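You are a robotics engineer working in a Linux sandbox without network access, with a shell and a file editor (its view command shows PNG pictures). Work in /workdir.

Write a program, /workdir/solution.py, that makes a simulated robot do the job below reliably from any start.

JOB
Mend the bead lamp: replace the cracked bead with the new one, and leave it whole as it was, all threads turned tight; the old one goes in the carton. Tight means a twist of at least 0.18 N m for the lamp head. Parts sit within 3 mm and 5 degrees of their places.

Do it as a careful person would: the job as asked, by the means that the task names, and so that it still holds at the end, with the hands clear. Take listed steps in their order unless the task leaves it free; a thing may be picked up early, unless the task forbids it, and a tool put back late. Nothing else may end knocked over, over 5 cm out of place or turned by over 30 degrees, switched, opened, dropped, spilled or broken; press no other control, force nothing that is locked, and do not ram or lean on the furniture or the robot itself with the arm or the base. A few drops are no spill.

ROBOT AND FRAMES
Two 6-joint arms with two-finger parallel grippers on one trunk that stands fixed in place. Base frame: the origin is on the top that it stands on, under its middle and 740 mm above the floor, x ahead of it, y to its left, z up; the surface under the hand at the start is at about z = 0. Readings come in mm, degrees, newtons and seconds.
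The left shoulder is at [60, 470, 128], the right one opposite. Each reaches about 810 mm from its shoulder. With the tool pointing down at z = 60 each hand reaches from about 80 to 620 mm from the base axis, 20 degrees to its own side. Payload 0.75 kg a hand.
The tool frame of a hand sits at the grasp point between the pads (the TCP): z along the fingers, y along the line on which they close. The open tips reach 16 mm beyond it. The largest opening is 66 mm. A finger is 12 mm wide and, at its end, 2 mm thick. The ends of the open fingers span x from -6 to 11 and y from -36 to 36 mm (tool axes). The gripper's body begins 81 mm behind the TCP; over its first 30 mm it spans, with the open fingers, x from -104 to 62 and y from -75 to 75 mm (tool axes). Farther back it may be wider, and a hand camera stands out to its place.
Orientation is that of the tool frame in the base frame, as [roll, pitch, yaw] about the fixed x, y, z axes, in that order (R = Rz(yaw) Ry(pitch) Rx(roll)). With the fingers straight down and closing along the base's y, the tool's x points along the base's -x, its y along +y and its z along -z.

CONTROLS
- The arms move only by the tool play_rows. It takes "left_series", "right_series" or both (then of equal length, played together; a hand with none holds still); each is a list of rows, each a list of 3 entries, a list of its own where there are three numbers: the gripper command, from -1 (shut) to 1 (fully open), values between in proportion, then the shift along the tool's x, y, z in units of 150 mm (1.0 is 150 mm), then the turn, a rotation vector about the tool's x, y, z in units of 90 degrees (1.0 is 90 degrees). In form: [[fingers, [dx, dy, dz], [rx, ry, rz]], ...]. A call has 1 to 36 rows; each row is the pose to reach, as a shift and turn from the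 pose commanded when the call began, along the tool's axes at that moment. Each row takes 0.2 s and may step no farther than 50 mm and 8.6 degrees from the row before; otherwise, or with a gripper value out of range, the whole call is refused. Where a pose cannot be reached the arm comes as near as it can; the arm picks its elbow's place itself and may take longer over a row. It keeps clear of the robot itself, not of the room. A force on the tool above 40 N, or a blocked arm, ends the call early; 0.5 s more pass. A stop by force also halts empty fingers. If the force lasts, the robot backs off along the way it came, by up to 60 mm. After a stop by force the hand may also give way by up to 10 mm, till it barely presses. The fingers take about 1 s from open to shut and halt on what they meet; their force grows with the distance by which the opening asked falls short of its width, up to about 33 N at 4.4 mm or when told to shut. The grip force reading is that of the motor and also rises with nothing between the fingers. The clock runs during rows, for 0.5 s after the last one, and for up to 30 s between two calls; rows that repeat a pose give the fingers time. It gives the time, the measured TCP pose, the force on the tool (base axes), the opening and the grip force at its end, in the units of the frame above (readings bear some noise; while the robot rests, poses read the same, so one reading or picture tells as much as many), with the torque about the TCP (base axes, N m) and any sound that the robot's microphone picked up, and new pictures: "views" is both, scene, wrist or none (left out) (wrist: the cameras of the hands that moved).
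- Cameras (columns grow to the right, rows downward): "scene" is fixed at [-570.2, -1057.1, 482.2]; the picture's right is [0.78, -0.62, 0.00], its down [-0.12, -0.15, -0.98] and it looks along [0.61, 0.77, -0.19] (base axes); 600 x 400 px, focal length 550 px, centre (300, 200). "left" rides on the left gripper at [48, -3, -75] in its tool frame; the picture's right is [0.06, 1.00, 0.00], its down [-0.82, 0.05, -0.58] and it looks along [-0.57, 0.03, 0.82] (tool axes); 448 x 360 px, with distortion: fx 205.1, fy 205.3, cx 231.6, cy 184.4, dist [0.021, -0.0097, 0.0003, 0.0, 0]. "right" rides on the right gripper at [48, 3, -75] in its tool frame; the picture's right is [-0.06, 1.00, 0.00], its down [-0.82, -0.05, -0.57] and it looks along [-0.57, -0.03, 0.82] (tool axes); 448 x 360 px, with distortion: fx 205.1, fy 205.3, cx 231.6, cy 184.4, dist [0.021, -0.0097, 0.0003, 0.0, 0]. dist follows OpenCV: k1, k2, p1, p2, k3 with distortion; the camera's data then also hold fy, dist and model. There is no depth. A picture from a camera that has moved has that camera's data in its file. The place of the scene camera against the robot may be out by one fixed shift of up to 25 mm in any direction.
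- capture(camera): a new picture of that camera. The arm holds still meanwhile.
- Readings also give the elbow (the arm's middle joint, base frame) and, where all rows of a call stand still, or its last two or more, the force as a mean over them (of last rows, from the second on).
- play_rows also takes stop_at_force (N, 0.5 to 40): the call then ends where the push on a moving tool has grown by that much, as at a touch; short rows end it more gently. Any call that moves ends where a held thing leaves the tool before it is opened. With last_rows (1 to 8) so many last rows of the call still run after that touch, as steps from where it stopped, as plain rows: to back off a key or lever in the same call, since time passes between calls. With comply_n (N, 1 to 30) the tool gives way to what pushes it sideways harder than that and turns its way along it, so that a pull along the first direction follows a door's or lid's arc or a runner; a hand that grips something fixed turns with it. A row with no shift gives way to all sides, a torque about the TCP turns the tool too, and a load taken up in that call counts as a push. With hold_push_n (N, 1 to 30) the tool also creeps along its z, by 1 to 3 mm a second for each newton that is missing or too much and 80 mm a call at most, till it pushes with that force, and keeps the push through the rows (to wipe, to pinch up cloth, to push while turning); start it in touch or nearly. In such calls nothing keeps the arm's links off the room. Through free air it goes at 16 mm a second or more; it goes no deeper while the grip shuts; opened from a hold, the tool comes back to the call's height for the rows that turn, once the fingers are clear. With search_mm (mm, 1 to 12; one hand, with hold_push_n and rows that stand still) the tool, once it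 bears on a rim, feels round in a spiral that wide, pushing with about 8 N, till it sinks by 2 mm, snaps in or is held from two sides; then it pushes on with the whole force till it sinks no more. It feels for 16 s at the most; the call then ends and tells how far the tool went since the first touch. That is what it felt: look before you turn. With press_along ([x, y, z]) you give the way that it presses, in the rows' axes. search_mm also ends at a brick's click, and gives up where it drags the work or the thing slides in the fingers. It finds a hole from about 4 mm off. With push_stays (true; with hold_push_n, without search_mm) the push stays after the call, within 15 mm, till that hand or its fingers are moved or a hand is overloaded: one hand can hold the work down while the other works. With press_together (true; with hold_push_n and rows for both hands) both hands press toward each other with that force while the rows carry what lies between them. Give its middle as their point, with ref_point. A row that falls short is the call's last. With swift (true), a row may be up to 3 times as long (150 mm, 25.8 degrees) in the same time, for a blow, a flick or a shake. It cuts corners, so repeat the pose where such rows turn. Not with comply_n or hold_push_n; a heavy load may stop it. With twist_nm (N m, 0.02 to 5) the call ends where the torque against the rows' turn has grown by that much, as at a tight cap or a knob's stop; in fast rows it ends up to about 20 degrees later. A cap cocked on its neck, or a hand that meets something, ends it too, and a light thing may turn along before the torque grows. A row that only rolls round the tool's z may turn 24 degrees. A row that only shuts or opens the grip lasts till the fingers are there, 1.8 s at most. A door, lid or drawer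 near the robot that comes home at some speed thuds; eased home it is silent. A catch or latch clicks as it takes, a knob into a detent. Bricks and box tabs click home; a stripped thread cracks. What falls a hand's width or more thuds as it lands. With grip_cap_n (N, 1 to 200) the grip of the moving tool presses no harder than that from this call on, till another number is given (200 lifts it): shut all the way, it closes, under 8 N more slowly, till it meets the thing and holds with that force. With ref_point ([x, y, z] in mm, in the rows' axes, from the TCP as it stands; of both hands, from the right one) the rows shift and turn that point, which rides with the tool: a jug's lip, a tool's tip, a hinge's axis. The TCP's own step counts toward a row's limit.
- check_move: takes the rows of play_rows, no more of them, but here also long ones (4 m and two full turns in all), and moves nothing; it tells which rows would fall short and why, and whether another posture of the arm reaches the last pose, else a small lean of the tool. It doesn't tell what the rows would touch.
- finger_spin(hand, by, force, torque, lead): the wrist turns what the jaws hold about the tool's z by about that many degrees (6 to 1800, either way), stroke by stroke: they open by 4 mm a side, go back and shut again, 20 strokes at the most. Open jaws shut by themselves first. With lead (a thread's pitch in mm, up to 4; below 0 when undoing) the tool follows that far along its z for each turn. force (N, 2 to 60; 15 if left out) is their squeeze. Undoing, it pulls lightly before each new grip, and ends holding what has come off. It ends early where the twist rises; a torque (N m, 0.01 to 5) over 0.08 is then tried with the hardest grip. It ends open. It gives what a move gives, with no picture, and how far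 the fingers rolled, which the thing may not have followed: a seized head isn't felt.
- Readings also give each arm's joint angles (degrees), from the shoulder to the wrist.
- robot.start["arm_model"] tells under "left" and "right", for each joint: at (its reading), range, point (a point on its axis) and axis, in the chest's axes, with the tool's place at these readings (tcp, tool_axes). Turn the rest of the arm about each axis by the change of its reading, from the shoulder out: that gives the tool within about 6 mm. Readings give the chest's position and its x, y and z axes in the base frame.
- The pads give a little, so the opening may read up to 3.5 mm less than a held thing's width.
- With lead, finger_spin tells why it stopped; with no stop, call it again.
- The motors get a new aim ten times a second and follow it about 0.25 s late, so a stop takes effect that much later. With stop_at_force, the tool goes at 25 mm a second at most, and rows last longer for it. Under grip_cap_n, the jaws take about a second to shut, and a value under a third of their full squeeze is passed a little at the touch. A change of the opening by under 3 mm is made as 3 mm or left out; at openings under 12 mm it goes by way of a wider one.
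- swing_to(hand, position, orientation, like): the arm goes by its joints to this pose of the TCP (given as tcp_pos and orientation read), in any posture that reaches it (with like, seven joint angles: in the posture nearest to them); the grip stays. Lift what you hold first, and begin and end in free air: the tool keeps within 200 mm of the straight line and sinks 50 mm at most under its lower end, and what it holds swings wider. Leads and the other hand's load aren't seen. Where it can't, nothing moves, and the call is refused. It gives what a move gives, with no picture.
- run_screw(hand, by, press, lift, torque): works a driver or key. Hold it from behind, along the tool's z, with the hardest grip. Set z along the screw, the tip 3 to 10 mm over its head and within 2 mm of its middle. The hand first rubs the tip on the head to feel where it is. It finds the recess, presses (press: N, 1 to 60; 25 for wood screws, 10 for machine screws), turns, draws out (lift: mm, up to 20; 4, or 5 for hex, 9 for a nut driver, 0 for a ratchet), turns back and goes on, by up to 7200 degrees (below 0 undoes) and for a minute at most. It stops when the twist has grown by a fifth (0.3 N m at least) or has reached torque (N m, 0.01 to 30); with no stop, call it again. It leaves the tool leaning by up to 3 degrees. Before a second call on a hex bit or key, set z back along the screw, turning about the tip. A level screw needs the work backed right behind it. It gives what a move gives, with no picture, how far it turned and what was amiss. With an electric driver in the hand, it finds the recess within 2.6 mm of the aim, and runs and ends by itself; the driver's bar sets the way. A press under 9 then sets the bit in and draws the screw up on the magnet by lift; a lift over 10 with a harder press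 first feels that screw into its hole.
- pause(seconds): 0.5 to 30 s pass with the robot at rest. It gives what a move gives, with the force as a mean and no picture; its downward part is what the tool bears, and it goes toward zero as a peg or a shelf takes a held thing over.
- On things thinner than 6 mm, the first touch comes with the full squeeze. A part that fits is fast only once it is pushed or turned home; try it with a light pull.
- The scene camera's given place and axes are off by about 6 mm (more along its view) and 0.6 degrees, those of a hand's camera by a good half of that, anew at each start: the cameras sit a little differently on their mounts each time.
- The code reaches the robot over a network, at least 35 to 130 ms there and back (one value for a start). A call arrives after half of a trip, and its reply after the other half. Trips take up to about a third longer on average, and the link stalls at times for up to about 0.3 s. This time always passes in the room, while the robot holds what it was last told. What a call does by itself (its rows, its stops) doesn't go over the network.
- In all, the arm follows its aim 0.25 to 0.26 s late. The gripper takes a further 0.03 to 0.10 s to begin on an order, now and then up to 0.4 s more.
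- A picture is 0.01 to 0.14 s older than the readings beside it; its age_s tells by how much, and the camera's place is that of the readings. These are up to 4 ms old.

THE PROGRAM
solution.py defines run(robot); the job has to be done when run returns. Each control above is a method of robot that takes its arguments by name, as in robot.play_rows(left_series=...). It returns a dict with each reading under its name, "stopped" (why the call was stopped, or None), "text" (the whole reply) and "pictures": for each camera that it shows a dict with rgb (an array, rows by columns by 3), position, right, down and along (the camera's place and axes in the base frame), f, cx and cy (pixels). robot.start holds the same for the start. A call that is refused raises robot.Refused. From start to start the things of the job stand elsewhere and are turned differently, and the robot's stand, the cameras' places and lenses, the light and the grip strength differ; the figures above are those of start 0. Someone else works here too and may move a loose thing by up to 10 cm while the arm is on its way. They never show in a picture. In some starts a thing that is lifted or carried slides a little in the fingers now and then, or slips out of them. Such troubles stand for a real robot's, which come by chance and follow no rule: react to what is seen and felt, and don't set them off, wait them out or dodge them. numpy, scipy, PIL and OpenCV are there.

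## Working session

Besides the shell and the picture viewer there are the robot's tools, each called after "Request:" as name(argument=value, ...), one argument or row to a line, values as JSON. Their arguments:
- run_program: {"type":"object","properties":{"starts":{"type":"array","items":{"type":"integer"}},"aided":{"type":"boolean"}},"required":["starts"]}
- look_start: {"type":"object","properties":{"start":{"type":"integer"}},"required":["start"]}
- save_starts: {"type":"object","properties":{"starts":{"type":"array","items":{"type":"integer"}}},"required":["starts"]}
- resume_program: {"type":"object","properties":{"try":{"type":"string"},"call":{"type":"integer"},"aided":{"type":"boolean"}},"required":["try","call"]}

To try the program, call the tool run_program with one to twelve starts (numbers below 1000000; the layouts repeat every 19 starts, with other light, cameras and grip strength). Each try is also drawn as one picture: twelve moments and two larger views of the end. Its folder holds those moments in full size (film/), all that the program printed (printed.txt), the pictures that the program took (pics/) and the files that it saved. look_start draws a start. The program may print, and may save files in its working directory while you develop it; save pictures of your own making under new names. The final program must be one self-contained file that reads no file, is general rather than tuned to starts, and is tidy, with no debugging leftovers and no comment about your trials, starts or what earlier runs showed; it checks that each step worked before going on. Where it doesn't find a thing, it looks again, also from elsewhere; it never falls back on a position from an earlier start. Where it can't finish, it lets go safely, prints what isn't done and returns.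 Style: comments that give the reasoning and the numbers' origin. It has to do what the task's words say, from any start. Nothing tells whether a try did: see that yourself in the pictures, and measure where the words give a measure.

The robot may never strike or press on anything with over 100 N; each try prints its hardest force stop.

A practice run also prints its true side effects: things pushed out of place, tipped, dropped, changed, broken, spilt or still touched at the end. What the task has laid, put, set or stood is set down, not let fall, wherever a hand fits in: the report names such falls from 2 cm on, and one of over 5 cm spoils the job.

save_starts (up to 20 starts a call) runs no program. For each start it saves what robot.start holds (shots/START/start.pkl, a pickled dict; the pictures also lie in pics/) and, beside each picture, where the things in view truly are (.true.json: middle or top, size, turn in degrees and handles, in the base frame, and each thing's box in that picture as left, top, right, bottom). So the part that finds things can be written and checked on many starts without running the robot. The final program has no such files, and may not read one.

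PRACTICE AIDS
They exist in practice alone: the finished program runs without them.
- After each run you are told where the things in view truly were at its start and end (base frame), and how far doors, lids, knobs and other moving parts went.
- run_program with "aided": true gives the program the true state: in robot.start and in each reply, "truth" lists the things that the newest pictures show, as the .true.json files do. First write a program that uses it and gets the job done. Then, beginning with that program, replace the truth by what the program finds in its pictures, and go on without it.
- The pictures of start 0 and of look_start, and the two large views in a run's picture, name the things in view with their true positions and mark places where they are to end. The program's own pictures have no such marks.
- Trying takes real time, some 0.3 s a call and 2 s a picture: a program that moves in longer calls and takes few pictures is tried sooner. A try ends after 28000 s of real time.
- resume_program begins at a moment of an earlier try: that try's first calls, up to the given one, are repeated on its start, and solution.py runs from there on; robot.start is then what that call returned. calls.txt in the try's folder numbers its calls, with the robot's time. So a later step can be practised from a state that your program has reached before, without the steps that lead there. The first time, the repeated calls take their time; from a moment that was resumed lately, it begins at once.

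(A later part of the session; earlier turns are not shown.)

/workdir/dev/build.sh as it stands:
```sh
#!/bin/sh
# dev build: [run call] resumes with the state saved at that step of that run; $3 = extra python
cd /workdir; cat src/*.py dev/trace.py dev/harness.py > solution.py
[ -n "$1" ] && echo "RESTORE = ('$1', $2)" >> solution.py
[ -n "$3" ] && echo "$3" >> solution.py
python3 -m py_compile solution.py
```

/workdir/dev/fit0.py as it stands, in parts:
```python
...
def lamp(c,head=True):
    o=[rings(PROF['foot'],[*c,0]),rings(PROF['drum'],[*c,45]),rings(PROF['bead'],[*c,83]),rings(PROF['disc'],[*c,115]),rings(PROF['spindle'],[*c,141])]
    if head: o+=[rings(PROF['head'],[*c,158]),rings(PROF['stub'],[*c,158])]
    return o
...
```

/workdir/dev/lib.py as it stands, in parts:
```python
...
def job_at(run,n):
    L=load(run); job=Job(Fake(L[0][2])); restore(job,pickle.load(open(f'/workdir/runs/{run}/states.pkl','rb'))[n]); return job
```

```bash
cd /workdir && cat src/85_job.py; cat dev/lib.py
```

```text
# ---------------------------------------------------------------------------
# The job
# ---------------------------------------------------------------------------

class Job:
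    """Takes the lamp apart down to the cracked bead and builds it up again with the new one.

    The left hand does it all. Each step is chosen from the state of the scene, so after a slip
    or a miss the job goes on from wherever the parts then are.
    """

    WHOLE = [NEW_BEAD, DISC, SPINDLE, HEAD, SHADE]
    GUARD = 14.0  # N; above what the joints' friction adds to the force reading on a straight way
    THREAD, TURNS = 4.5, 1120 * DEG  # the head rises 4.5 mm on its thread, in a little over three turns
    STROKE = 160 * DEG  # the wrist rolls this far to either side; its range is 175 degrees
    PUSH = 10.0  # N on the head while it is turned, so that the foot neither rocks nor turns along
    TIGHT = 0.28  # N m; half as much again as the 0.18 that is asked for

    def __init__(self, robot):
        self.robot = robot
        self.arm = Arm(robot, "left")
        self.eye = Eye(robot, self.arm)
        self.scene = Scene(self.arm)
        self.hand = Hand(self.arm, self.eye, self.scene)
        self.finder = Finder(self.hand)
        self.surveyed = self.recalibrated = self.discarded = self.checked = False
        self.head = "as found"  # then "loose", then "tight"
        self.turned = 0.0  # how far the head has been screwed on

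    # ----- loose parts -----

    def standoff(self, part, frame, axes):
        """How far back from its grip the hand has to be for the fingertips to pass over a part."""
        return Wedge.high - part.grip + 14 + np.max(-part.points @ frame[:3, :3].T @ axes[:, 2])

    def grips(self, part, any_way):
        """Hand axes that can grip a loose part; those that come nearest along its hole first."""
        frame = self.scene.loose[part]
        hole, outward = frame[:3, 2], bearing(frame[:3, 3] - self.scene.base)
        headings = list(outward + np.arange(-165, 166, 15) * DEG)
        if abs(hole[2]) > np.cos(20 * DEG):
            hole = np.sign(hole[2]) * UP
        else:
            headings += [bearing(hole), bearing(-hole)]
        options, costs = [], []
        for heading in headings:
            for lean in (0, 15, -15, 30, -30, 38, -38, 45, -45, 52):
                axes = hand_axes(heading, lean * DEG)
                # The pads must meet the part's waist; a bead is round up to 61 degrees from it.
                askew = abs(axes[:, 1] @ hole)
                tilt = angle_between(axes[:, 2], -hole)
                tilt = min(tilt, np.pi - tilt) if part.reversible else tilt
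                if askew < (0.7 if part.pieces is BEAD_PIECES else 0.2):
                    options.append(axes)
                    costs.append(2 * askew + (abs(lean) * DEG if any_way else 4 * max(tilt, abs(lean) * DEG)))
        goals = np.array([self.hand.grip_pose(part, frame, axes) for axes in options])
        usable, awkward = self.hand.feasible(goals, 2, ignore=[part], table=3)
        roomy = self.hand.feasible(goals, 12, ignore=[part], table=15)[0]
        backs = [goal @ pose(-self.standoff(part, frame, goal[:3, :3]) * UP) for goal in goals]
        usable &= self.hand.feasible(backs, 4)[0] & self.arm.solve([raised(goal, 45) for goal in goals])[1]
        return [options[k] for k in np.argsort(costs + awkward + 0.7 * ~roomy) if usable[k]]

    def pick_up(self, part, any_way):
        """Grip a loose part and lift it; tells whether that worked."""
        hand, loose = self.hand, self.scene.loose
        backs = [hand.grip_pose(part, loose[part], axes) @ pose(-self.standoff(part, loose[part], axes) * UP)
                 for axes in self.grips(part, any_way)[:6]]
        back = hand.travel(*backs)
        # Someone may have moved it meanwhile: look before going in, and again before shutting.
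        if not self.finder.track(self.eye.look(), part):
            return False
        axes = back[:3, :3]
        arrived = hand.slide(hand.grip_pose(part, loose[part], axes), self.GUARD)
        if arrived and self.finder.track(self.eye.look(), part):
            self.arm.settle(hand.grip_pose(part, loose[part], axes), 1.8)
            if hand.shut_on(part, loose[part]):
                del loose[part]
                hand.slide(raised(self.arm.pose, 40))
                hand.measure_hold()
                return True
        hand.withdraw(norm((back - self.arm.pose)[:3, 3]))
        return False

    def fetch(self, part, any_way=False):
        """Get a loose part into the hand, its hole along the fingers unless any way will do."""
        for _ in range(8):
            if self.hand.held is part and (any_way or self.hand.hold_tilt < 9 * DEG):
                return
            if self.hand.held:
                self.park()  # which stands it up, or lays it so that it can be stood up next
            self.finder.find(part)
            self.pick_up(part, any_way)
        raise Trouble("the %s could not be taken up the right way" % part.name)

    def resting(self, spot, axes):
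        """The tool pose with these axes at which the held part rests on a spot."""
        hand = self.hand
        return pose(spot + hand.held.resting_height(axes @ hand.hold[:3, :3]) * UP - axes @ hand.hold[:3, 3], axes)

    def placings(self, spot, options, costs):
        goals = np.array([self.resting(spot, axes) for axes in options])
        usable, awkward = self.hand.feasible(goals, 8, table=10, load=False)
        usable &= self.hand.feasible([raised(goal, 35) for goal in goals], 8)[0]
        usable &= self.arm.solve(goals @ pose(-55 * UP))[1]
        return [options[k] for k in np.argsort(costs + awkward) if usable[k]]

    def set_down(self, spot, options):
        """Lower the held part till the spot bears it, then let go; False if it is borne too early."""
        hand, part = self.hand, self.hand.held
        above = hand.travel(*[raised(self.resting(spot, axes), 35) for axes in options[:4]])
        hand.measure_hold()
        axes = above[:3, :3]
        if angle_between(axes @ hand.hold[:3, 2], UP) < 10 * DEG and hand.hold_tilt < 10 * DEG:
            axes = hand.carrying(spot, axes)[:3, :3]
        goal = self.resting(spot, axes)
        hand.slide(raised(goal, 4), self.GUARD)
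        if not hand.press(goal[2, 3] - 12) or self.arm.pose[2, 3] > goal[2, 3] + 7:
            hand.slide(above)
            return False
        self.scene.loose[part] = frame = hand.load_pose
        hand.let_go()
        hand.withdraw(self.standoff(part, frame, axes))
        if not self.finder.track(self.eye.look(), part):
            self.finder.find(part)
        return True

    def park(self):
        """Put the held part on a free spot: upright, or lying if the hand cannot lean that far."""
        hand, misses = self.hand, 0
        spots = self.scene.free_spots(hand.held, self.arm.pose[:3, 3])
        for spot in spots[::1 + len(spots) // 200]:
            # A part that lies along the way round the shoulder is the easiest to stand up.
            across = np.cross(UP, unit(spot - self.scene.base))
            holes = [UP] if hand.hold_tilt < 57 * DEG else [across, -across]
            options = [rot(turn * DEG * hole) @ swing(hand.hold[:3, 2], hole) for hole in holes
                       for turn in range(0, 360, 10)]
            options = self.placings(spot, options, [3 * angle_between(axes[:, 2], -UP) for axes in options])
            if options:
                if self.set_down(spot, options):
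                    return
                self.scene.rule_out(spot, 50)
                break
        raise Trouble("there was no free spot for the %s" % hand.held.name)

    def discard(self):
        """Put the cracked bead in the carton, leaning the hand as far as the reach needs."""
        scene = self.scene
        if not (OLD_BEAD in scene.loose and scene.in_carton(scene.loose[OLD_BEAD][:3, 3])):
            self.fetch(OLD_BEAD, any_way=True)
            self.finder.find_carton()
            spot = raised(scene.carton, scene.CARTON_FLOOR)[:3, 3]
            ways = [(roll, lean) for roll in (0, 25, -25, 180) for lean in range(-40, 51, 5)]
            options = [hand_axes(bearing(spot - scene.base) + roll * DEG, lean * DEG) for roll, lean in ways]
            if not self.set_down(spot, self.placings(spot, options, [abs(lean) * 2 * DEG for _, lean in ways])):
                raise Trouble("the cracked bead did not come down on the carton's floor")
        self.finder.find_carton()
        self.discarded = scene.in_carton(scene.loose[OLD_BEAD][:3, 3])

    # ----- parts on the lamp -----

    def lamp_axes(self, rolls=(0, 30, -30, 60, -60, 90, -90)):
        outward = bearing(self.scene.lamp[:3, 3] - self.scene.base)
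        return [hand_axes(outward + roll * DEG) for roll in rolls]

    def over_lamp(self, frame):
        """A tool pose lifted till the fingertips, and what they hold, are 14 mm over the lamp."""
        top = max(piece.high for piece in lamp_pieces(self.scene.stack))
        below = self.hand.held.half + self.hand.hold[2, 3] if self.hand.held else 0
        return raised(frame, top + 14 + max(below, Wedge.high) - frame[2, 3])

    def straddle(self, part, options):
        """Bring the open fingers down round the lamp's top part; gives that part's pose."""
        hand, scene = self.hand, self.scene
        for _ in range(4):
            grips = [hand.grip_pose(part, scene.seat(part), axes) for axes in options()]
            grips = [grip for grip, usable in zip(grips, hand.feasible(grips, 8, ignore=["lamp"])[0]) if usable]
            above = hand.travel(*map(self.over_lamp, grips))
            moved = self.finder.track_lamp(self.eye.look())
            if moved == np.inf:
                self.finder.find_lamp()
            if moved > 12:
                continue
            grip = hand.grip_pose(part, scene.seat(part), above[:3, :3])
            self.arm.settle(self.over_lamp(grip), 2.5)
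            frame = self.centre_on(part, above[:3, :3]) if hand.slide(grip, self.GUARD) else None
            if frame is not None:
                return frame
            hand.slide(self.over_lamp(self.arm.pose))
        raise Trouble("the fingers could not be brought round the %s" % part.name)

    def centre_on(self, part, axes):
        """Centre the open fingers on the part between them, so that shutting won't push the lamp."""
        sighting = self.finder.seated(self.eye.look(), part)
        if sighting is None:
            return None
        frame = pose(sighting.pose[:3, 3])
        self.scene.lamp[:2, 3] = frame[:2, 3]
        self.arm.settle(self.hand.grip_pose(part, frame, axes), 1.3)
        return frame

    def lift_off(self):
        """Draw the held part straight up off the lamp."""
        goal = self.over_lamp(self.arm.pose)
        if not any(self.hand.slide(goal, self.GUARD) for _ in range(3)):
            raise Trouble("the %s sticks on the lamp" % self.hand.held.name)

    def take_off(self, part):
        if part is HEAD and self.head != "loose":
            self.unscrew()
        else:
            if not self.hand.shut_on(part, self.straddle(part, self.lamp_axes)):
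                raise Trouble("the fingers did not get hold of the %s" % part.name)
            self.scene.stack.pop()
        self.lift_off()
        self.hand.measure_hold()

    def aim_at_rod(self):
        """Hold the part beside the rod's top, where one picture shows both; gives the hand's axes."""
        hand, scene = self.hand, self.scene
        for _ in range(4):
            level = raised(scene.lamp, ROD_TOP + 14 + hand.held.half)[:3, 3]
            beside = hand.travel(*[hand.carrying(level - 38 * axes[:, 0], axes) for axes in self.lamp_axes()])
            moved = self.finder.track_lamp(hand.measure_hold())
            if moved == np.inf:
                self.finder.find_lamp()
            if moved < 8 and angle_between(hand.load_pose[:3, 2], UP) < 4 * DEG:
                return beside[:3, :3]
        raise Trouble("the %s could not be lined up with the rod" % hand.held.name)

    def enter(self):
        """Get the rod's top into the held part's hole."""
        hand, half = self.hand, self.hand.held.half
        for attempt in range(4):
            axes = self.aim_at_rod()
            rim = hand.carrying(raised(self.scene.lamp, ROD_TOP + half)[:3, 3], axes)
            hand.slide(raised(rim, 14))
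            hand.slide(raised(rim, 7))
            self.arm.settle(raised(rim, 7), 0.8)
            hand.press(rim[2, 3] - 10)
            if self.arm.pose[2, 3] > rim[2, 3] - 4 and attempt > 0:
                hand.press(rim[2, 3] - 4, 5, search_mm=3)
            if self.arm.pose[2, 3] < rim[2, 3] - 4:
                return rim
            hand.slide(raised(rim, 14))
        raise Trouble("the rod did not go into the %s" % hand.held.name)

    def thread(self):
        """Carry the held part down the rod to its seat and leave it there."""
        hand, part = self.hand, self.hand.held
        rim = self.enter()
        seat = rim[2, 3] - (ROD_TOP + part.half - part.seat)
        if part is not HEAD:
            goal = pose([*self.arm.pose[:2, 3], seat + 4], rim[:3, :3])
            any(hand.slide(goal, self.GUARD) for _ in range(3))
            hand.press(seat - 10)
            if abs(self.arm.pose[2, 3] - seat) > 6:
                self.lift_off()
                raise Trouble("the %s did not come down on its seat" % part.name)
        self.leave_on_lamp()

    def leave_on_lamp(self):
        part = self.hand.held
        self.scene.lamp[:2, 3] = self.hand.load_pose[:2, 3]
        self.hand.let_go()
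        self.scene.stack.append(part)
        self.hand.slide(self.over_lamp(self.arm.pose))
        if not self.sits(part):
            self.scene.stack.pop()
            self.hand.lost = (part, self.scene.seat(part))
            raise Trouble("the %s is not seen on its seat" % part.name)

    def sits(self, part):
        """Whether the lamp's top part is seen in its place (the loose head: on its thread's start)."""
        view = self.eye.look()
        self.finder.track_lamp(view)
        lift = self.THREAD * (part is HEAD and self.head == "loose")
        sighting = self.finder.seated(view, part, lift)
        return sighting is not None and norm((sighting.pose - raised(self.scene.seat(part), lift))[:3, 3] / [5, 5, 8]) < 1

    def crown(self):
        """Set the shade on the head. It hides the lamp, which is therefore checked from the side."""
        hand, scene = self.hand, self.scene
        known = scene.lamp
        view = hand.look_at(raised(known, 90)[:3, 3], 400)
        if self.finder.track_lamp(view) > 10:
            self.park()
            self.finder.find_lamp()
            self.finder.track_lamp(hand.look_at(raised(scene.lamp, 170)[:3, 3], 190))
            return
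        scene.lamp = known
        seat = scene.seat(SHADE)[:3, 3]
        above = hand.travel(*[self.over_lamp(hand.carrying(seat, axes)) for axes in self.lamp_axes()])
        hand.measure_hold()
        goal = hand.carrying(seat, above[:3, :3])
        hand.slide(raised(goal, 25))
        self.arm.settle(raised(goal, 18), 0.8)
        hand.slide(raised(goal, 3), self.GUARD)
        if not hand.press(goal[2, 3] - 8) or self.arm.pose[2, 3] > goal[2, 3] + 4:
            self.lift_off()
            raise Trouble("the shade did not come down on its seat")
        self.leave_on_lamp()

    # ----- the head's thread -----

    def roll(self, angle, step, **options):
        """Roll the hand about its z (positive tightens), by rows of this step; gives how far it got."""
        count, before = int(np.ceil(abs(angle) / step)), self.arm.q[5]
        self.arm.play([(np.zeros(3), angle * (k + 1) / count * UP) for k in range(count)], **options)
        self.hand.check_hold()
        return before - self.arm.q[5]

    def turn_head(self, angle, step, **options):
        """Turn the held head while pushing on it, which also follows the thread; tells whether it resisted."""
        self.turned += self.roll(angle, step, hold_push_n=self.PUSH, **options)
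        self.scene.lamp[:2, 3] = self.hand.load_pose[:2, 3]
        return "torque" in self.arm.stopped

    def grip_head(self, roll, first):
        """Grip the head, centred, with the wrist at one end of its stroke."""
        if first:
            frame = self.straddle(HEAD, lambda: self.lamp_axes([roll / DEG]))
        else:
            self.hand.let_go(56)
            self.roll(self.arm.q[5] - roll, 22 * DEG)
            frame = self.centre_on(HEAD, self.lamp_axes([roll / DEG])[0])
        if frame is None or not self.hand.shut_on(HEAD, frame):
            raise Trouble("the fingers did not get hold of the lamp head")

    def unscrew(self):
        """Turn the head off its thread; ends holding it just over the thread."""
        hand, self.turned = self.hand, 0.0
        for stroke in range(8):
            self.grip_head(-self.STROKE, stroke == 0)
            self.turn_head(-2 * self.STROKE, 16 * DEG)
            if self.turned > -self.TURNS - 60 * DEG:
                continue
            # By the count it is off. A light pull tells: the head has to rise and the lamp to stay.
            start = self.arm.pose
            self.scene.stack.pop()
            hand.slide(raised(start, 20), 9)
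            lamp = self.finder.spot_lamp(self.eye.look())
            rise = self.arm.pose[2, 3] - start[2, 3]
            if rise > 9 and lamp and lamp.pose[2, 3] - self.scene.lamp[2, 3] < rise / 2:
                self.head, self.turned = "loose", 0.0
                return
            self.scene.stack.append(HEAD)
            hand.press(start[2, 3] - 10)
        raise Trouble("the lamp head did not come off its thread")

    def tighten(self):
        """Run the head down its thread till it is snug, then slowly turn it tight."""
        snug = False
        for stroke in range(10):
            self.grip_head(self.STROKE, stroke == 0)
            if not snug:
                # A stop takes effect 0.25 s late, in which time the twist about doubles.
                snug = self.turn_head(2 * self.STROKE, 10 * DEG, twist_nm=0.1)
            elif self.turn_head(72 * DEG, 2 * DEG, twist_nm=self.TIGHT):
                break
            else:
                snug = False
        else:
            raise Trouble("the lamp head did not come tight")
        if self.turned < self.TURNS - 360 * DEG:
            self.head = "stuck"
            raise Trouble("the lamp head binds before it is down")
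        self.head = "tight"
        self.hand.let_go()
        self.hand.slide(self.over_lamp(self.arm.pose))

    # ----- the course of the job -----

    def clear_other_arm(self):
        """The right hand has no part in the job; it goes to its own side, over everything."""
        other = Arm(self.robot, "right")
        rest, reached = other.solve([pose(other.shoulder * [1, 1, 0] + [240, 0, 330], hand_axes(0))])
        if reached[0] and norm((other.chain(rest[0])[0] - other.pose)[:3, 3]) > 120:
            other.follow(other.paced(np.linspace(other.q, rest[0], 30)))

    def check(self):
        """A last look at the whole lamp, from where the parts under the shade show."""
        view = self.hand.look_at(raised(self.scene.lamp, 150)[:3, 3], 300)
        self.checked = True

    def step(self):
        """Do what comes next; tells whether anything was left to do."""
        hand, stack = self.hand, self.scene.stack
        if not self.surveyed:
            self.finder.survey()
            self.surveyed = True
        elif OLD_BEAD in stack:
            if hand.held:
                self.park()
            elif SHADE not in stack and not self.recalibrated:
                self.finder.calibrate()  # the bare lamp shows far more than the shade did
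                self.recalibrated = True
            else:
                self.take_off(stack[-1])
        elif not self.discarded:
            self.discard()
        elif HEAD in stack and self.head == "loose":
            self.tighten()
        elif HEAD in stack and self.head != "tight":
            self.take_off(HEAD)
        elif len(stack) < len(self.WHOLE):
            part = self.WHOLE[len(stack)]
            self.fetch(part)
            self.crown() if part is SHADE else self.thread()
        elif not self.checked:
            self.check()
        else:
            return False
        return True

    def recover(self):
        """After trouble: get the hand free, and find a part that has gone astray."""
        hand, scene = self.hand, self.scene
        if hand.held in scene.stack or not hand.held:
            hand.let_go()
        if scene.lamp is not None and norm((self.arm.pose - scene.lamp)[:2, 3]) < 30:
            above = self.over_lamp(self.arm.pose)
            if above[2, 3] > self.arm.pose[2, 3]:
                any(hand.slide(above, self.GUARD) for _ in range(3))
        elif hand.clearance(self.arm.q[None])[0] < 25:
            hand.withdraw(50)
        if hand.lost:
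            part, frame = hand.lost
            if part not in scene.stack and norm((frame - scene.lamp)[:2, 3]) < 30:
                scene.stack.append(part)
                hand.travel(*[self.over_lamp(raised(pose(scene.lamp[:3, 3], axes), 0)) for axes in self.lamp_axes()])
                if not self.sits(part):
                    scene.stack.pop()
            if part not in scene.stack:
                scene.loose[part] = pose([*frame[:2, 3], part.half])
                self.finder.find(part)
            hand.lost = None

    def left_to_do(self):
        stack = self.scene.stack
        things = ["the %s is not on the lamp" % part.name for part in self.WHOLE if part not in stack]
        things += ["the cracked bead is not in the carton"] * (not self.discarded)
        things += ["the lamp head is not tight"] * (HEAD in stack and self.head == "loose")
        return things or ["the last look at the lamp"] * (not self.checked)

    def run(self):
        self.clear_other_arm()
        troubles = []
        # Give up when there is no end of trouble, or the same keeps coming back.
        while len(troubles) < 15 and (not troubles or troubles.count(troubles[-1]) < 4):
            try:
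                if troubles:
                    self.recover()
                while self.step():
                    pass
                break
            except (Trouble, self.robot.Refused) as trouble:
                print("Trouble:", trouble)
                troubles.append(str(trouble))
        try:
            if self.hand.held:
                self.park()
            self.hand.travel(*self.finder.stations()[1:])
        except (Trouble, self.robot.Refused) as trouble:
            print("Trouble:", trouble)
        things = self.left_to_do()
        print("Not done: " + "; ".join(things) if things else "The lamp is mended.")
import pickle,glob,sys,os,time
for _f in sorted(glob.glob('/workdir/src/[1-8]*.py')): exec(compile(open(_f).read(),_f,'exec'))
np.set_printoptions(precision=2,suppress=True,linewidth=200)
def load(run):
    L=pickle.load(open(f'/workdir/runs/{run}/log.pkl','rb'))
    for n,k,r in L:
        for p in (r.get('pictures') or {}).values():
            if p['rgb'].ndim<3: p['rgb']=cv2.imdecode(p['rgb'],1)
    return L
class Fake:
    def __init__(s,start): s.start=start
def things(r):
    T=r['truth']; T=T['things'] if isinstance(T,dict) else T
    return {t['name']:t for t in T}
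def grid(ims,cols):
    h=max(i.shape[0] for i in ims); w=max(i.shape[1] for i in ims); rows=(len(ims)+cols-1)//cols
    W=np.zeros((h*rows,w*cols,3),np.uint8)
    for k,i in enumerate(ims): W[(k//cols)*h:(k//cols)*h+i.shape[0],(k%cols)*w:(k%cols)*w+i.shape[1]]=i if i.ndim==3 else i[...,None]
    return W
def views(run,eye=None):
    L=load(run); rb=Fake(L[0][2]); a=Arm(rb,'left'); eye=eye or Eye(rb,a); out=[]; a=eye.arm
    for n,k,r in L[1:]:
        if 'left_tcp_pos' in r: a.take_readings(r)
        p=(r.get('pictures') or {}).get('left')
        if p is not None:
            v=View(p,eye); v.truth=things(r) if r.get('truth') else {}; out.append(v)
    return eye,out
def overlay(v,sights=(),s=2,text='',fingers=False,pts=True):
    im=cv2.resize(np.ascontiguousarray((v.rgb[:,:,::-1]*255).astype(np.uint8)),None,fx=s,fy=s,interpolation=cv2.INTER_CUBIC)
    f=lambda uv:np.round(((uv+.5)*s-.5)*8).astype(np.int32)
    for S in sights:
        for pc in S.pieces: cv2.polylines(im,[f(np.clip(Outline(v,pc,S.pose).polygon,-3000,3000))],True,(255,0,255),1,cv2.LINE_AA,3)
        if pts:
            P,N,U,c=S.gather(2)
            for u in U: cv2.circle(im,tuple(int(x) for x in f(u)),8,(255,255,0),-1,cv2.LINE_AA,3)
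    if fingers:
        for c in cv2.findContours(v.fingers,0,1)[0]: cv2.polylines(im,[f(c[:,0].astype(float))],True,(0,255,255),1,cv2.LINE_AA,3)
    cv2.putText(im,text,(4,14),0,.5,(0,0,0),3); cv2.putText(im,text,(4,14),0,.5,(255,255,255),1)
    return im
RUNS=lambda p:sorted(os.path.basename(f) for f in glob.glob(f'/workdir/runs/{p}_*'))
def polydist(poly,U):
    d=np.roll(poly,-1,0)-poly; n=d[:,::-1]*[1,-1]/(norm(d,axis=1)[:,None]+1e-9)
    return ((U[:,None]-poly[None])*n[None]).sum(2).max(1)
def shape_opt(build,x0,items,sig,rounds=4,doubt=(2,3,2*DEG),prior5=None):
    "items: list of [view, pose, key]; build(x,key,view)->pieces"
    x=np.array(x0,float); x0=x.copy(); sig=np.array(sig,float)
    for it in range(rounds):
        Hs=np.diag(sig**-2.); g=(x-x0)/sig**2; R=[];Ms=[]
        for item in items:
            v,T,key=item[:3]; P=build(x,key,v); S=Sighting(v,P,T,doubt if len(item)<4 else item[3]); Ms.append(S.match)
            if S.match<.25: continue
            item[1]=S.pose; pts,N,U,c=S.gather(3 if it==0 else 2); _,Jp=S.misfit(pts,N,U)
            D=lambda P:np.stack([polydist(Outline(v,p,S.pose).polygon,U) for p in P])
            D0=D(P); own=np.abs(D0).argmin(0); ii=np.arange(len(U)); r=D0[own,ii]
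            Js=np.stack([(D(build(x+np.eye(len(x))[k]*.2,key,v))[own,ii]-r)/.2 for k in range(len(x))],1)
            w=1/(1+(r/(1 if it<2 else .5))**2)**2; J=np.c_[Js,-Jp]; H=J.T@(J*w[:,None]); b=J.T@(w*r); n=len(x)
            H[n:,n:]+=np.diag(np.array(doubt if len(item)<4 else item[3])[[0,0,1,2,2]]**-2.)*(prior5 or .01)
            K=H[:n,n:]@np.linalg.inv(H[n:,n:]); Hs+=H[:n,:n]-K@H[n:,:n]; g+=b[:n]-K@b[n:]; R.append(r)
        x-=np.linalg.solve(Hs,g); R=np.concatenate(R); print(it,'med|r| %.3f'%np.median(np.abs(R)),'match %.3f'%np.mean(Ms),x)
    print('sd',np.sqrt(np.diag(np.linalg.inv(Hs))))
    return x

import io,zlib
_PARTS = {p.name: p for p in (OLD_BEAD, NEW_BEAD, DISC, SPINDLE, HEAD, SHADE)}
TN={'new bead': 'bead', 'cracked bead': 'cracked bead', 'disc': 'pink disc', 'spindle': 'blue spindle', 'lamp head': 'lamp head', 'shade': 'dome shade'}
class _U(pickle.Unpickler):
    def persistent_load(s, n): return _PARTS[n]
def restore(job,blob):
    for n, d in _U(io.BytesIO(zlib.decompress(blob))).load().items(): (job if n == 'job' else getattr(job, n)).__dict__.update(d)
def looks(run,only=None):
    "yields (call, job in its state then, view, truth)"
    L=load(run); S=pickle.load(open(f'/workdir/runs/{run}/states.pkl','rb')); job=Job(Fake(L[0][2]))
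    for k in S:
        if isinstance(k,tuple) and (only is None or k[1] in only):
            restore(job,S[k]); r=L[k[1]][2]
            yield k[1],job,View(r['pictures']['left'],job.eye),(things(r) if r.get('truth') else {})
def job_at(run,n):
    L=load(run); job=Job(Fake(L[0][2])); restore(job,pickle.load(open(f'/workdir/runs/{run}/states.pkl','rb'))[n]); return job
```

```bash
cd /workdir && cat > /tmp/j.py <<'E'
exec(open('/workdir/dev/lib.py').read())
j=job_at('009_start2',373)
print({k:v for k,v in j.__dict__.items() if k not in('arm','eye','scene','hand','finder','robot')})
print([p.name for p in j.scene.stack],{p.name:f[:3,3] for p,f in j.scene.loose.items()},j.hand.held,j.scene.lamp[:3,3])
E
python3 /tmp/j.py; tail -5 runs/009_start2/calls.txt; sed -n 370,376p runs/009_start2/calls.txt; dev/build.sh 009_start2 373 "LIMIT=5000"
```

```text
{'surveyed': True, 'recalibrated': True, 'discarded': np.True_, 'checked': False, 'head': 'loose', 'turned': 0.0}
['new bead', 'disc', 'spindle', 'lamp head'] {'shade': array([ 39.08, 202.36,  35.93]), 'cracked bead': array([ 183.34, -173.16,   29.69])} None [175.76  34.14   3.44]
424 677.8 s play_rows
425 678.7 s play_rows
426 679.6 s play_rows
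427 680.5 s play_rows
428 681.5 s play_rows
370 591.0 s play_rows
371 592.2 s play_rows
372 593.6 s play_rows
373 593.7 s capture
374 600.3 s play_rows
375 600.4 s capture
376 601.3 s play_rows
```

Request:
resume_program(
  try="runs/009_start2",
  call=373,
  aided=true,
)

```text
start 2: the program ran to its end; ended at 779 s after 105 calls; force stops 0; side effects: none; picture: runs/010_start2/film.png
truly, at the start (base frame, mm): lamp foot middle [185.0, 27.0, 85.0], turned -88.0 degrees; yellow drum middle [185.0, 27.0, 45.0], turned -88.0 degrees; bead middle [277.0, 238.0, 26.0], turned -126.0 degrees; pink disc middle [185.0, 27.0, 115.0], turned -88.0 degrees; blue spindle middle [185.0, 27.0, 141.0], turned -88.0 degrees; dome shade middle [185.0, 27.0, 208.0], turned -88.0 degrees; cracked bead middle [185.0, 27.0, 83.0], turned -88.0 degrees; scrap tray top [191.0, -163.0, 4.0], turned -60.0 degrees; leaflet middle [405.0, 306.0, 133.0], turned -92.0 degrees; carton middle [191.0, -163.0, 14.0], turned -60.0 degrees; small board middle [208.0, 321.0, 4.0], turned -101.0 degrees
truly, at the end (base frame, mm): lamp foot middle [182.0, 36.0, 85.0], turned -85.0 degrees; yellow drum middle [182.0, 36.0, 45.0], turned -85.0 degrees; bead middle [182.0, 35.0, 83.0], turned 136.0 degrees; pink disc middle [182.0, 36.0, 115.0], turned -85.0 degrees; blue spindle middle [182.0, 35.0, 141.0], turned -83.0 degrees; dome shade middle [27.0, 200.0, 36.0], turned -98.0 degrees; lamp head middle [182.0, 36.0, 186.0], turned -65.0 degrees; cracked bead middle [192.0, -172.0, 27.0], turned -90.0 degrees; scrap tray top [191.0, -163.0, 4.0], turned -60.0 degrees; scarf middle [257.0, -521.0, 25.0], its own corners [[241.0, -539.0, 6.0], [222.0, -639.0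, 36.0], [202.0, -584.0, 53.0], [360.0, -404.0, 1.0]], 25% lying open; leaflet middle [405.0, 306.0, 133.0], turned -92.0 degrees; small board middle [208.0, 321.0, 4.0], turned -101.0 degrees
Trouble: the shade did not come down on its seat
Trouble: the shade did not come down on its seat
Trouble: the shade did not come down on its seat
Trouble: the shade did not come down on its seat
Not done: the shade is not on the lamp
real 397 s, cpu 4 s, clock 779, calls 478, pictures 108
```

```bash
cd /workdir && cat dev/tr.sh; cut -c1-260 runs/010_start2/trace.txt | head -120
```

```text
#!/bin/bash
# tr.sh RUN a b : condensed trace
grep -v "spot_lamp\|spot \.\|calibrate" /workdir/runs/$1/trace.txt | sed 's/travel .* -> \(.*\) q/travel \1 q/; s/, /,/g; s/  */ /g; s/\.0\([],]\)/\1/g; s/-> None //; s/the commanded pose now.*//' | awk -v a=$2 -v b=$3 '{n=substr($1,2)+0; if(n>=a&&n<=b)print}' | cut -c1-${4:-170}
[373 0] == step ['new bead', 'disc', 'spindle', 'lamp head'] held None
[373 0] >> tighten
[373 0] >> straddle lamp head .
[374 600]    travel [175.8, 34.1, 245.5] -> [175.8, 34.1, 245.5] q [75.0, 20.0, 61.0, -0.0, 100.0, 160.0] at [174.5, 32.87, 241.72]
[375 600]    spot_lamp . -> S(0.95 n312 [175.7, 35.1, 3.8] ax[-0.0, 0.003, 1.0]) [183.0, 35.0, 85.0] t0
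[376 601]    settle [175.7, 35.7, 245.5] 2.5 -> None at [177.73, 35.99, 244.55]
[377 604]    slide [175.7, 35.7, 192.3] 14.0 -> True at [173.65, 34.6, 193.47] F [1.7, -6.8, 1.4]
[378 604]    seated . lamp head -> S(0.88 n186 [175.4, 35.8, 190.5] ax[-0.002, -0.011, 1.0]) [183.0, 35.0, 191.0] t0
[379 605]    settle [175.4, 35.8, 192.5] 1.3 -> None at [175.56, 36.16, 191.06]
[380 607]    shut_on lamp head [175.4, 35.8, 190.5] -> True w 38.8
[381 615]    turn_head 5.59 0.17 twist_nm=0.1 -> False turned 319.63 M 0.04 at [174.3, 36.76, 186.82] F [-0.6, -0.4, 15.1] [183.0, 35.0, 85.0] t0 -85.0 [183.0, 35.0, 189.0] t0
[384 620]    seated . lamp head -> S(0.85 n226 [175.3, 35.4, 190.3] ax[-0.003, -0.03, 1.0]) [183.0, 35.0, 189.0] t0
[387 623]    settle [175.3, 35.4, 192.3] 1.3 -> None at [175.52, 35.47, 191.1]
[388 625]    shut_on lamp head [175.3, 35.4, 190.3] -> True w 39.4
[389 633]    turn_head 5.59 0.17 twist_nm=0.1 -> False turned 639.26 M 0.03 at [174.98, 35.8, 187.38] F [-0.8, -0.9, 9.6] [183.0, 35.0, 85.0] t0 -85.0 [183.0, 35.0, 188.0] t0
[392 639]    seated . lamp head -> S(0.88 n210 [175.4, 35.8, 187.8] ax[0.001, -0.009, 1.0]) [183.0, 35.0, 188.0] t0
[394 641]    settle [175.4, 35.8, 189.8] 1.3 -> None at [174.69, 34.94, 192.03]
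[395 643]    shut_on lamp head [175.4, 35.8, 187.8] -> True w 39.4
[396 654]    turn_head 5.59 0.17 twist_nm=0.1 -> False turned 958.87 M 0.01 at [174.97, 35.35, 187.41] F [0.3, 2.6, 17.9] [183.0, 35.0, 85.0] t0 -85.0 [183.0, 35.0, 187.0] t0
[399 660]    seated . lamp head -> S(0.87 n215 [175.4, 35.8, 186.5] ax[-0.002, -0.01, 1.0]) [183.0, 35.0, 187.0] t0
[401 662]    settle [175.4, 35.8, 188.5] 1.3 -> None at [175.02, 35.8, 187.5]
[402 663]    shut_on lamp head [175.4, 35.8, 186.5] -> True w 39.1
[403 667]      STOP: stopped in row 14 (left hand): the torque grew by the amount asked; the commanded pose is now the measured one
[403 667]    turn_head 5.59 0.17 twist_nm=0.1 -> True turned 1079.04 M -0.15 at [176.26, 34.43, 187.05] F [0.6, -2.0, 5.2] [183.0, 35.0, 85.0] t0 -85.0 [183.0, 35.0, 186.0] t0
[406 670]    seated . lamp head -> S(0.90 n191 [175.4, 35.7, 186.0] ax[-0.001, -0.012, 1.0]) [183.0, 35.0, 186.0] t0
[408 672]    settle [175.4, 35.7, 188.0] 1.3 -> None at [174.79, 34.81, 185.57]
[409 674]    shut_on lamp head [175.4, 35.7, 186.0] -> True w 38.8
[410 678]      STOP: stopped in row 8 (left hand): the torque grew by the amount asked; the commanded pose is now the measured one
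[410 678]    turn_head 1.26 0.03 twist_nm=0.28 -> True turned 1092.86 M -0.11 at [174.88, 36.14, 185.32] F [0.6, -1.2, 0.0] [182.0, 36.0, 85.0] t0 -85.0 [182.0, 36.0, 186.0] t0
[412 681]    slide [174.8, 36.1, 245.5] -> True at [175.04, 35.71, 234.04] F [-1.7, 6.4, -3.2]
[412 681] == step ['new bead', 'disc', 'spindle', 'lamp head'] held None
[412 681] >> fetch shade
[412 681] >> find shade
[415 690]    travel [36.9, 217.0, 192.7] [44.5, 216.2, 192.7] [29.8, 214.0, 192.7] [50.7, 211.6, 192.7] -> [36.9, 217.0, 192.7] q [95.0, -19.0, 116.0, 0.0, 83.0, 0.0] at [36.03, 216.28, 192.1]
[416 690]    spot . shade [39.1, 202.4, 35.9] -> S(0.98 n187 [39.4, 202.0, 34.0] ax[-0.001, 0.003, 1.0]) [45.0, 202.0, 36.0] t0
[416 690] >> pick_up shade False
[417 692]    travel [39.3, 200.0, 99.9] [38.7, 200.1, 99.9] [39.8, 200.0, 99.9] [38.3, 200.3, 99.9] [40.3, 200.2, 99.9] [37.9, 200.7, 99.9] -> [39.3, 200.0, 99.9] q [95.0, -11.0, 127.0, -0.0, 64.0, 0.0] at [39.52, 201.16, 99.87]
[418 692]    track . shade -> True [38.77, 201.82, 35.83] [-0.0, 0.0, 1.0] [45.0, 202.0, 36.0] t0
[419 694]    slide [38.6, 199.8, 68.8] 14.0 -> True at [39.88, 198.27, 68.09] F [-0.1, -1.2, 1.8]
[420 694]    track . shade -> True [38.42, 201.58, 36.53] [-0.0, 0.0, 1.0] [45.0, 202.0, 36.0] t0
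[422 696]    settle [38.3, 199.6, 69.5] 1.8 -> None at [39.58, 200.41, 67.88]
[423 698]    shut_on shade [38.4, 201.6, 36.5] -> True w 21.1
[424 699]    slide [39.8, 200.9, 105.5] -> True at [41.29, 199.97, 108.83] F [-0.2, 0.3, -4.1]
[425 699]    measure_hold -> . [0.15, 0.04, 28.89] ax [0.02, -0.0, -1.0] at [41.38, 200.14, 79.94] [47.0, 201.0, 80.0] t1
[425 699] >> crown
[426 702]    travel [2.9, 218.7, 327.4] [203.3, 280.8, 327.1] [321.9, 234.1, 327.1] [77.1, 262.0, 327.1] -> [2.9, 218.7, 327.4] q [103.0, -17.0, 89.0, -0.0, 108.0, -32.0] at [2.83, 219.63, 325.63]
[427 702]    spot_lamp . -> S(0.88 n169 [177.9, 35.6, 0.5] ax[-0.007, 0.003, 1.0]) [182.0, 36.0, 85.0] t0
[430 709]    travel [175.5, 35.5, 293.9] [175.8, 35.6, 293.9] [175.2, 35.5, 293.9] [175.9, 35.9, 293.9] [175.0, 35.6, 293.9] [175.9, 36.2, 293.9] [174.8, 35.9, 293.9] -> [175.5, 35.5, 293.9] q [75.0, 25.0, 42.0, 0.0, 114.0, -0.0] at [178.7, 32.41, 288.79]
[431 709]    measure_hold -> . [0.3, 0.06, 28.69] ax [0.02, 0.0, -1.0] at [178.45, 33.43, 260.12] [185.0, 34.0, 259.0] t1
[432 710]    slide [175.5, 35.3, 265.5] -> True at [174.2, 33.34, 261.66] F [2.6, -8.0, 2.4]
[433 711]    settle [175.5, 35.3, 258.5] 0.8 -> None at [175.31, 35.58, 257.27]
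[434 712]    slide [175.5, 35.3, 243.5] 14.0 -> True at [175.78, 36.24, 246.45] F [1.4, -7.6, 3.4]
[436 716]    press 232.47 -> True at [175.36, 36.44, 245.07] F [1.0, -8.1, 9.4]
[436 716] >> lift_off
[437 718]    slide [175.4, 36.4, 293.7] 14.0 -> True at [176.44, 36.53, 287.06] F [-2.2, 6.9, -6.0]
[437 718]   !! crown the shade did not come down on its seat
[437 718] >> recover
[438 719]    slide [176.4, 36.5, 293.7] 14.0 -> True at [176.9, 35.84, 293.71] F [-2.1, 6.3, -7.2]
[438 719] == step ['new bead', 'disc', 'spindle', 'lamp head'] held shade
[438 719] >> fetch shade
[438 719] >> crown
[439 722]    travel [321.9, 234.1, 327.1] [2.9, 218.7, 327.4] [203.3, 280.8, 327.1] [117.3, 280.4, 327.4] -> [321.9, 234.1, 327.1] q [42.0, 2.0, 69.0, 0.0, 109.0, -4.0] at [323.2, 235.4, 325.98]
[440 722]    spot_lamp . -> S(0.86 n176 [174.4, 37.1, -1.4] ax[0.001, -0.005, 1.0]) [182.0, 36.0, 85.0] t0
[441 724]    travel [175.5, 35.3, 293.7] [175.9, 35.4, 293.7] [175.1, 35.3, 293.7] [176.1, 35.8, 293.7] [174.8, 35.5, 293.7] [176.1, 36.2, 293.7] [174.6, 35.9, 293.7] -> [175.5, 35.3, 293.7] q [75.0, 24.0, 43.0, -0.0, 114.0, 0.0] at [174.98, 35.78, 293.05]
[442 724]    measure_hold -> . [-0.43, -0.02, 28.83] ax [0.04, 0.0, -1.0] at [175.08, 36.03, 264.22] [182.0, 37.0, 263.0] t1
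[443 726]    slide [175.5, 35.2, 265.6] -> True at [176.26, 32.18, 262.94] F [1.7, -8.8, 2.7]
[444 727]    settle [175.5, 35.2, 258.6] 0.8 -> None at [175.41, 35.18, 258.44]
[445 728]    slide [175.5, 35.2, 243.6] 14.0 -> True at [176.11, 35.45, 246.19] F [2.1, -9.1, 3.7]
[446 729]    press 232.61 -> True at [175.9, 35.65, 246.09] F [1.9, -9.3, 4.8]
[446 729] >> lift_off
[447 732]    slide [175.9, 35.6, 293.8] 14.0 -> True at [176.14, 36.59, 293.07] F [-1.7, 7.6, -7.1]
[447 732]   !! crown the shade did not come down on its seat
[447 732] >> recover
[448 732]    slide [176.1, 36.6, 293.8] 14.0 -> True at [176.13, 36.55, 293.35] F [-1.6, 7.4, -7.1]
[448 732] == step ['new bead', 'disc', 'spindle', 'lamp head'] held shade
[448 732] >> fetch shade
[448 732] >> crown
[449 735]    travel [321.9, 234.1, 327.1] [2.9, 218.7, 327.4] [203.3, 280.8, 327.1] [117.3, 280.4, 327.4] -> [321.9, 234.1, 327.1] q [42.0, 2.0, 68.0, 0.0, 110.0, -4.0] at [322.83, 234.54, 326.42]
[450 735]    spot_lamp . -> S(0.86 n177 [174.3, 37.4, -1.1] ax[0.001, -0.004, 1.0]) [182.0, 36.0, 85.0] t0
[451 738]    travel [175.5, 35.2, 293.8] [175.9, 35.4, 293.8] [175.1, 35.2, 293.8] [176.2, 35.8, 293.8] [174.7, 35.5, 293.8] [176.2, 36.2, 293.8] [174.5, 35.9, 293.8] -> [175.5, 35.2, 293.8] q [75.0, 27.0, 39.0, -1.0, 118.0, 0.0] at [175.17, 34.55, 292.98]
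[452 738]    measure_hold -> . [-0.45, -0.04, 28.82] ax [0.05, 0.0, -1.0] at [175.09, 35.72, 264.18] [181.0, 37.0, 263.0] t1
[453 739]    slide [175.6, 35.2, 265.6] -> True at [176.24, 34.44, 261.73] F [1.9, -8.2, 2.2]
[454 740]    settle [175.6, 35.2, 258.6] 0.8 -> None at [176.07, 35.5, 258.83]
[455 742]    slide [175.6, 35.2, 243.6] 14.0 -> True at [176.0, 35.21, 245.92] F [1.8, -8.1, 0.7]
[456 743]    press 232.59 -> True at [175.72, 35.13, 245.45] F [0.2, -7.6, 2.1]
[456 743] >> lift_off
[457 746]    slide [175.7, 35.1, 293.8] 14.0 -> True at [176.37, 35.13, 290.52] F [-1.7, 7.9, -6.9]
[457 746]   !! crown the shade did not come down on its seat
[457 746] >> recover
[458 746]    slide [176.4, 35.1, 293.8] 14.0 -> True at [176.58, 35.12, 294.72] F [-2.0, 8.2, -6.1]
[458 746] == step ['new bead', 'disc', 'spindle', 'lamp head'] held shade
[458 746] >> fetch shade
[458 746] >> crown
[459 749]    travel [321.9, 234.1, 327.1] [2.9, 218.7, 327.4] [203.3, 280.8, 327.1] [117.3, 280.4, 327.4] -> [321.9, 234.1, 327.1] q [41.0, 2.0, 68.0, 1.0, 110.0, -4.0] at [323.08, 235.36, 327.35]
[460 749]    spot_lamp . -> S(0.85 n177 [174.7, 37.4, -1.1] ax[0.001, -0.004, 1.0]) [182.0, 36.0, 85.0] t0
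[461 752]    travel [175.6, 35.2, 293.8] [175.9, 35.4, 293.8] [175.1, 35.2, 293.8] [176.2, 35.8, 293.8] [174.7, 35.5, 293.8] [176.2, 36.2, 293.8] [174.5, 35.9, 293.8] -> [175.6, 35.2, 293.8] q [75.0, 27.0, 40.0, -1.0, 117.0, 0.0] at [176.83, 33.46, 291.03]
[462 752]    measure_hold -> . [-0.47, -0.03, 28.82] ax [0.05, 0.0, -1.0] at [177.06, 34.5, 262.23] [184.0, 36.0, 261.0] t1
[463 753]    slide [175.5, 35.2, 265.6] -> True at [175.13, 34.82, 262.56] F [2.2, -8.1, 3.3]
[464 754]    settle [175.5, 35.2, 258.6] 0.8 -> None at [175.69, 35.54, 259.22]
[465 755]    slide [175.5, 35.2, 243.6] 14.0 -> True at [174.41, 35.07, 246.13] F [2.8, -7.9, 4.8]
[466 757]    press 232.6 -> True at [174.42, 35.22, 245.99] F [2.8, -8.4, 5.7]
[466 757] >> lift_off
[467 759]    slide [174.4, 35.2, 293.8] 14.0 -> True at [174.01, 34.68, 292.16] F [-1.8, 7.7, -7.5]
[467 759]   !! crown the shade did not come down on its seat
[467 759] >> park
[467 759] >> set_down [20.0, 200.0, 0.0] .
[470 766]    travel [19.9, 199.2, 99.8] [19.8, 199.2, 99.8] [20.1, 199.2, 99.8] [19.6, 199.2, 99.8] -> [19.9, 199.2, 99.8] q [99.0, -8.0, 125.0, -0.0, 66.0, 5.0] at [19.82, 200.47, 98.41]
[471 766]    measure_hold -> . [-0.41, 0.06, 28.78] ax [0.05, 0.0, -1.0] at [20.1, 201.47, 69.65] [26.0, 202.0, 69.0] t0
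[472 768]    slide [19.8, 199.1, 68.8] 14.0 -> True at [19.86, 197.25, 70.1] F [0.1, -0.8, 0.7]
[474 771]    press 52.76 -> True at [20.75, 198.06, 65.41] F [0.3, -0.8, -0.4]
[476 774]    slide [21.0, 196.7, 98.4] -> True at [20.55, 194.95, 101.3] F [-0.7, 1.0, -3.6]
[477 774]    track . shade -> True [21.06, 199.31, 36.29] [-0.0, 0.0, 1.0] [27.0, 200.0, 36.0] t0
[478 779]    travel [232.1, 550.3, 350.0] [232.1, 389.7, 350.0] [109.1, 286.5, 350.0] -> [232.1, 550.3, 350.0] q [-24.0, -27.0, 92.0, 0.0, 115.0, -0.0] at [233.14, 547.91, 350.0]
```

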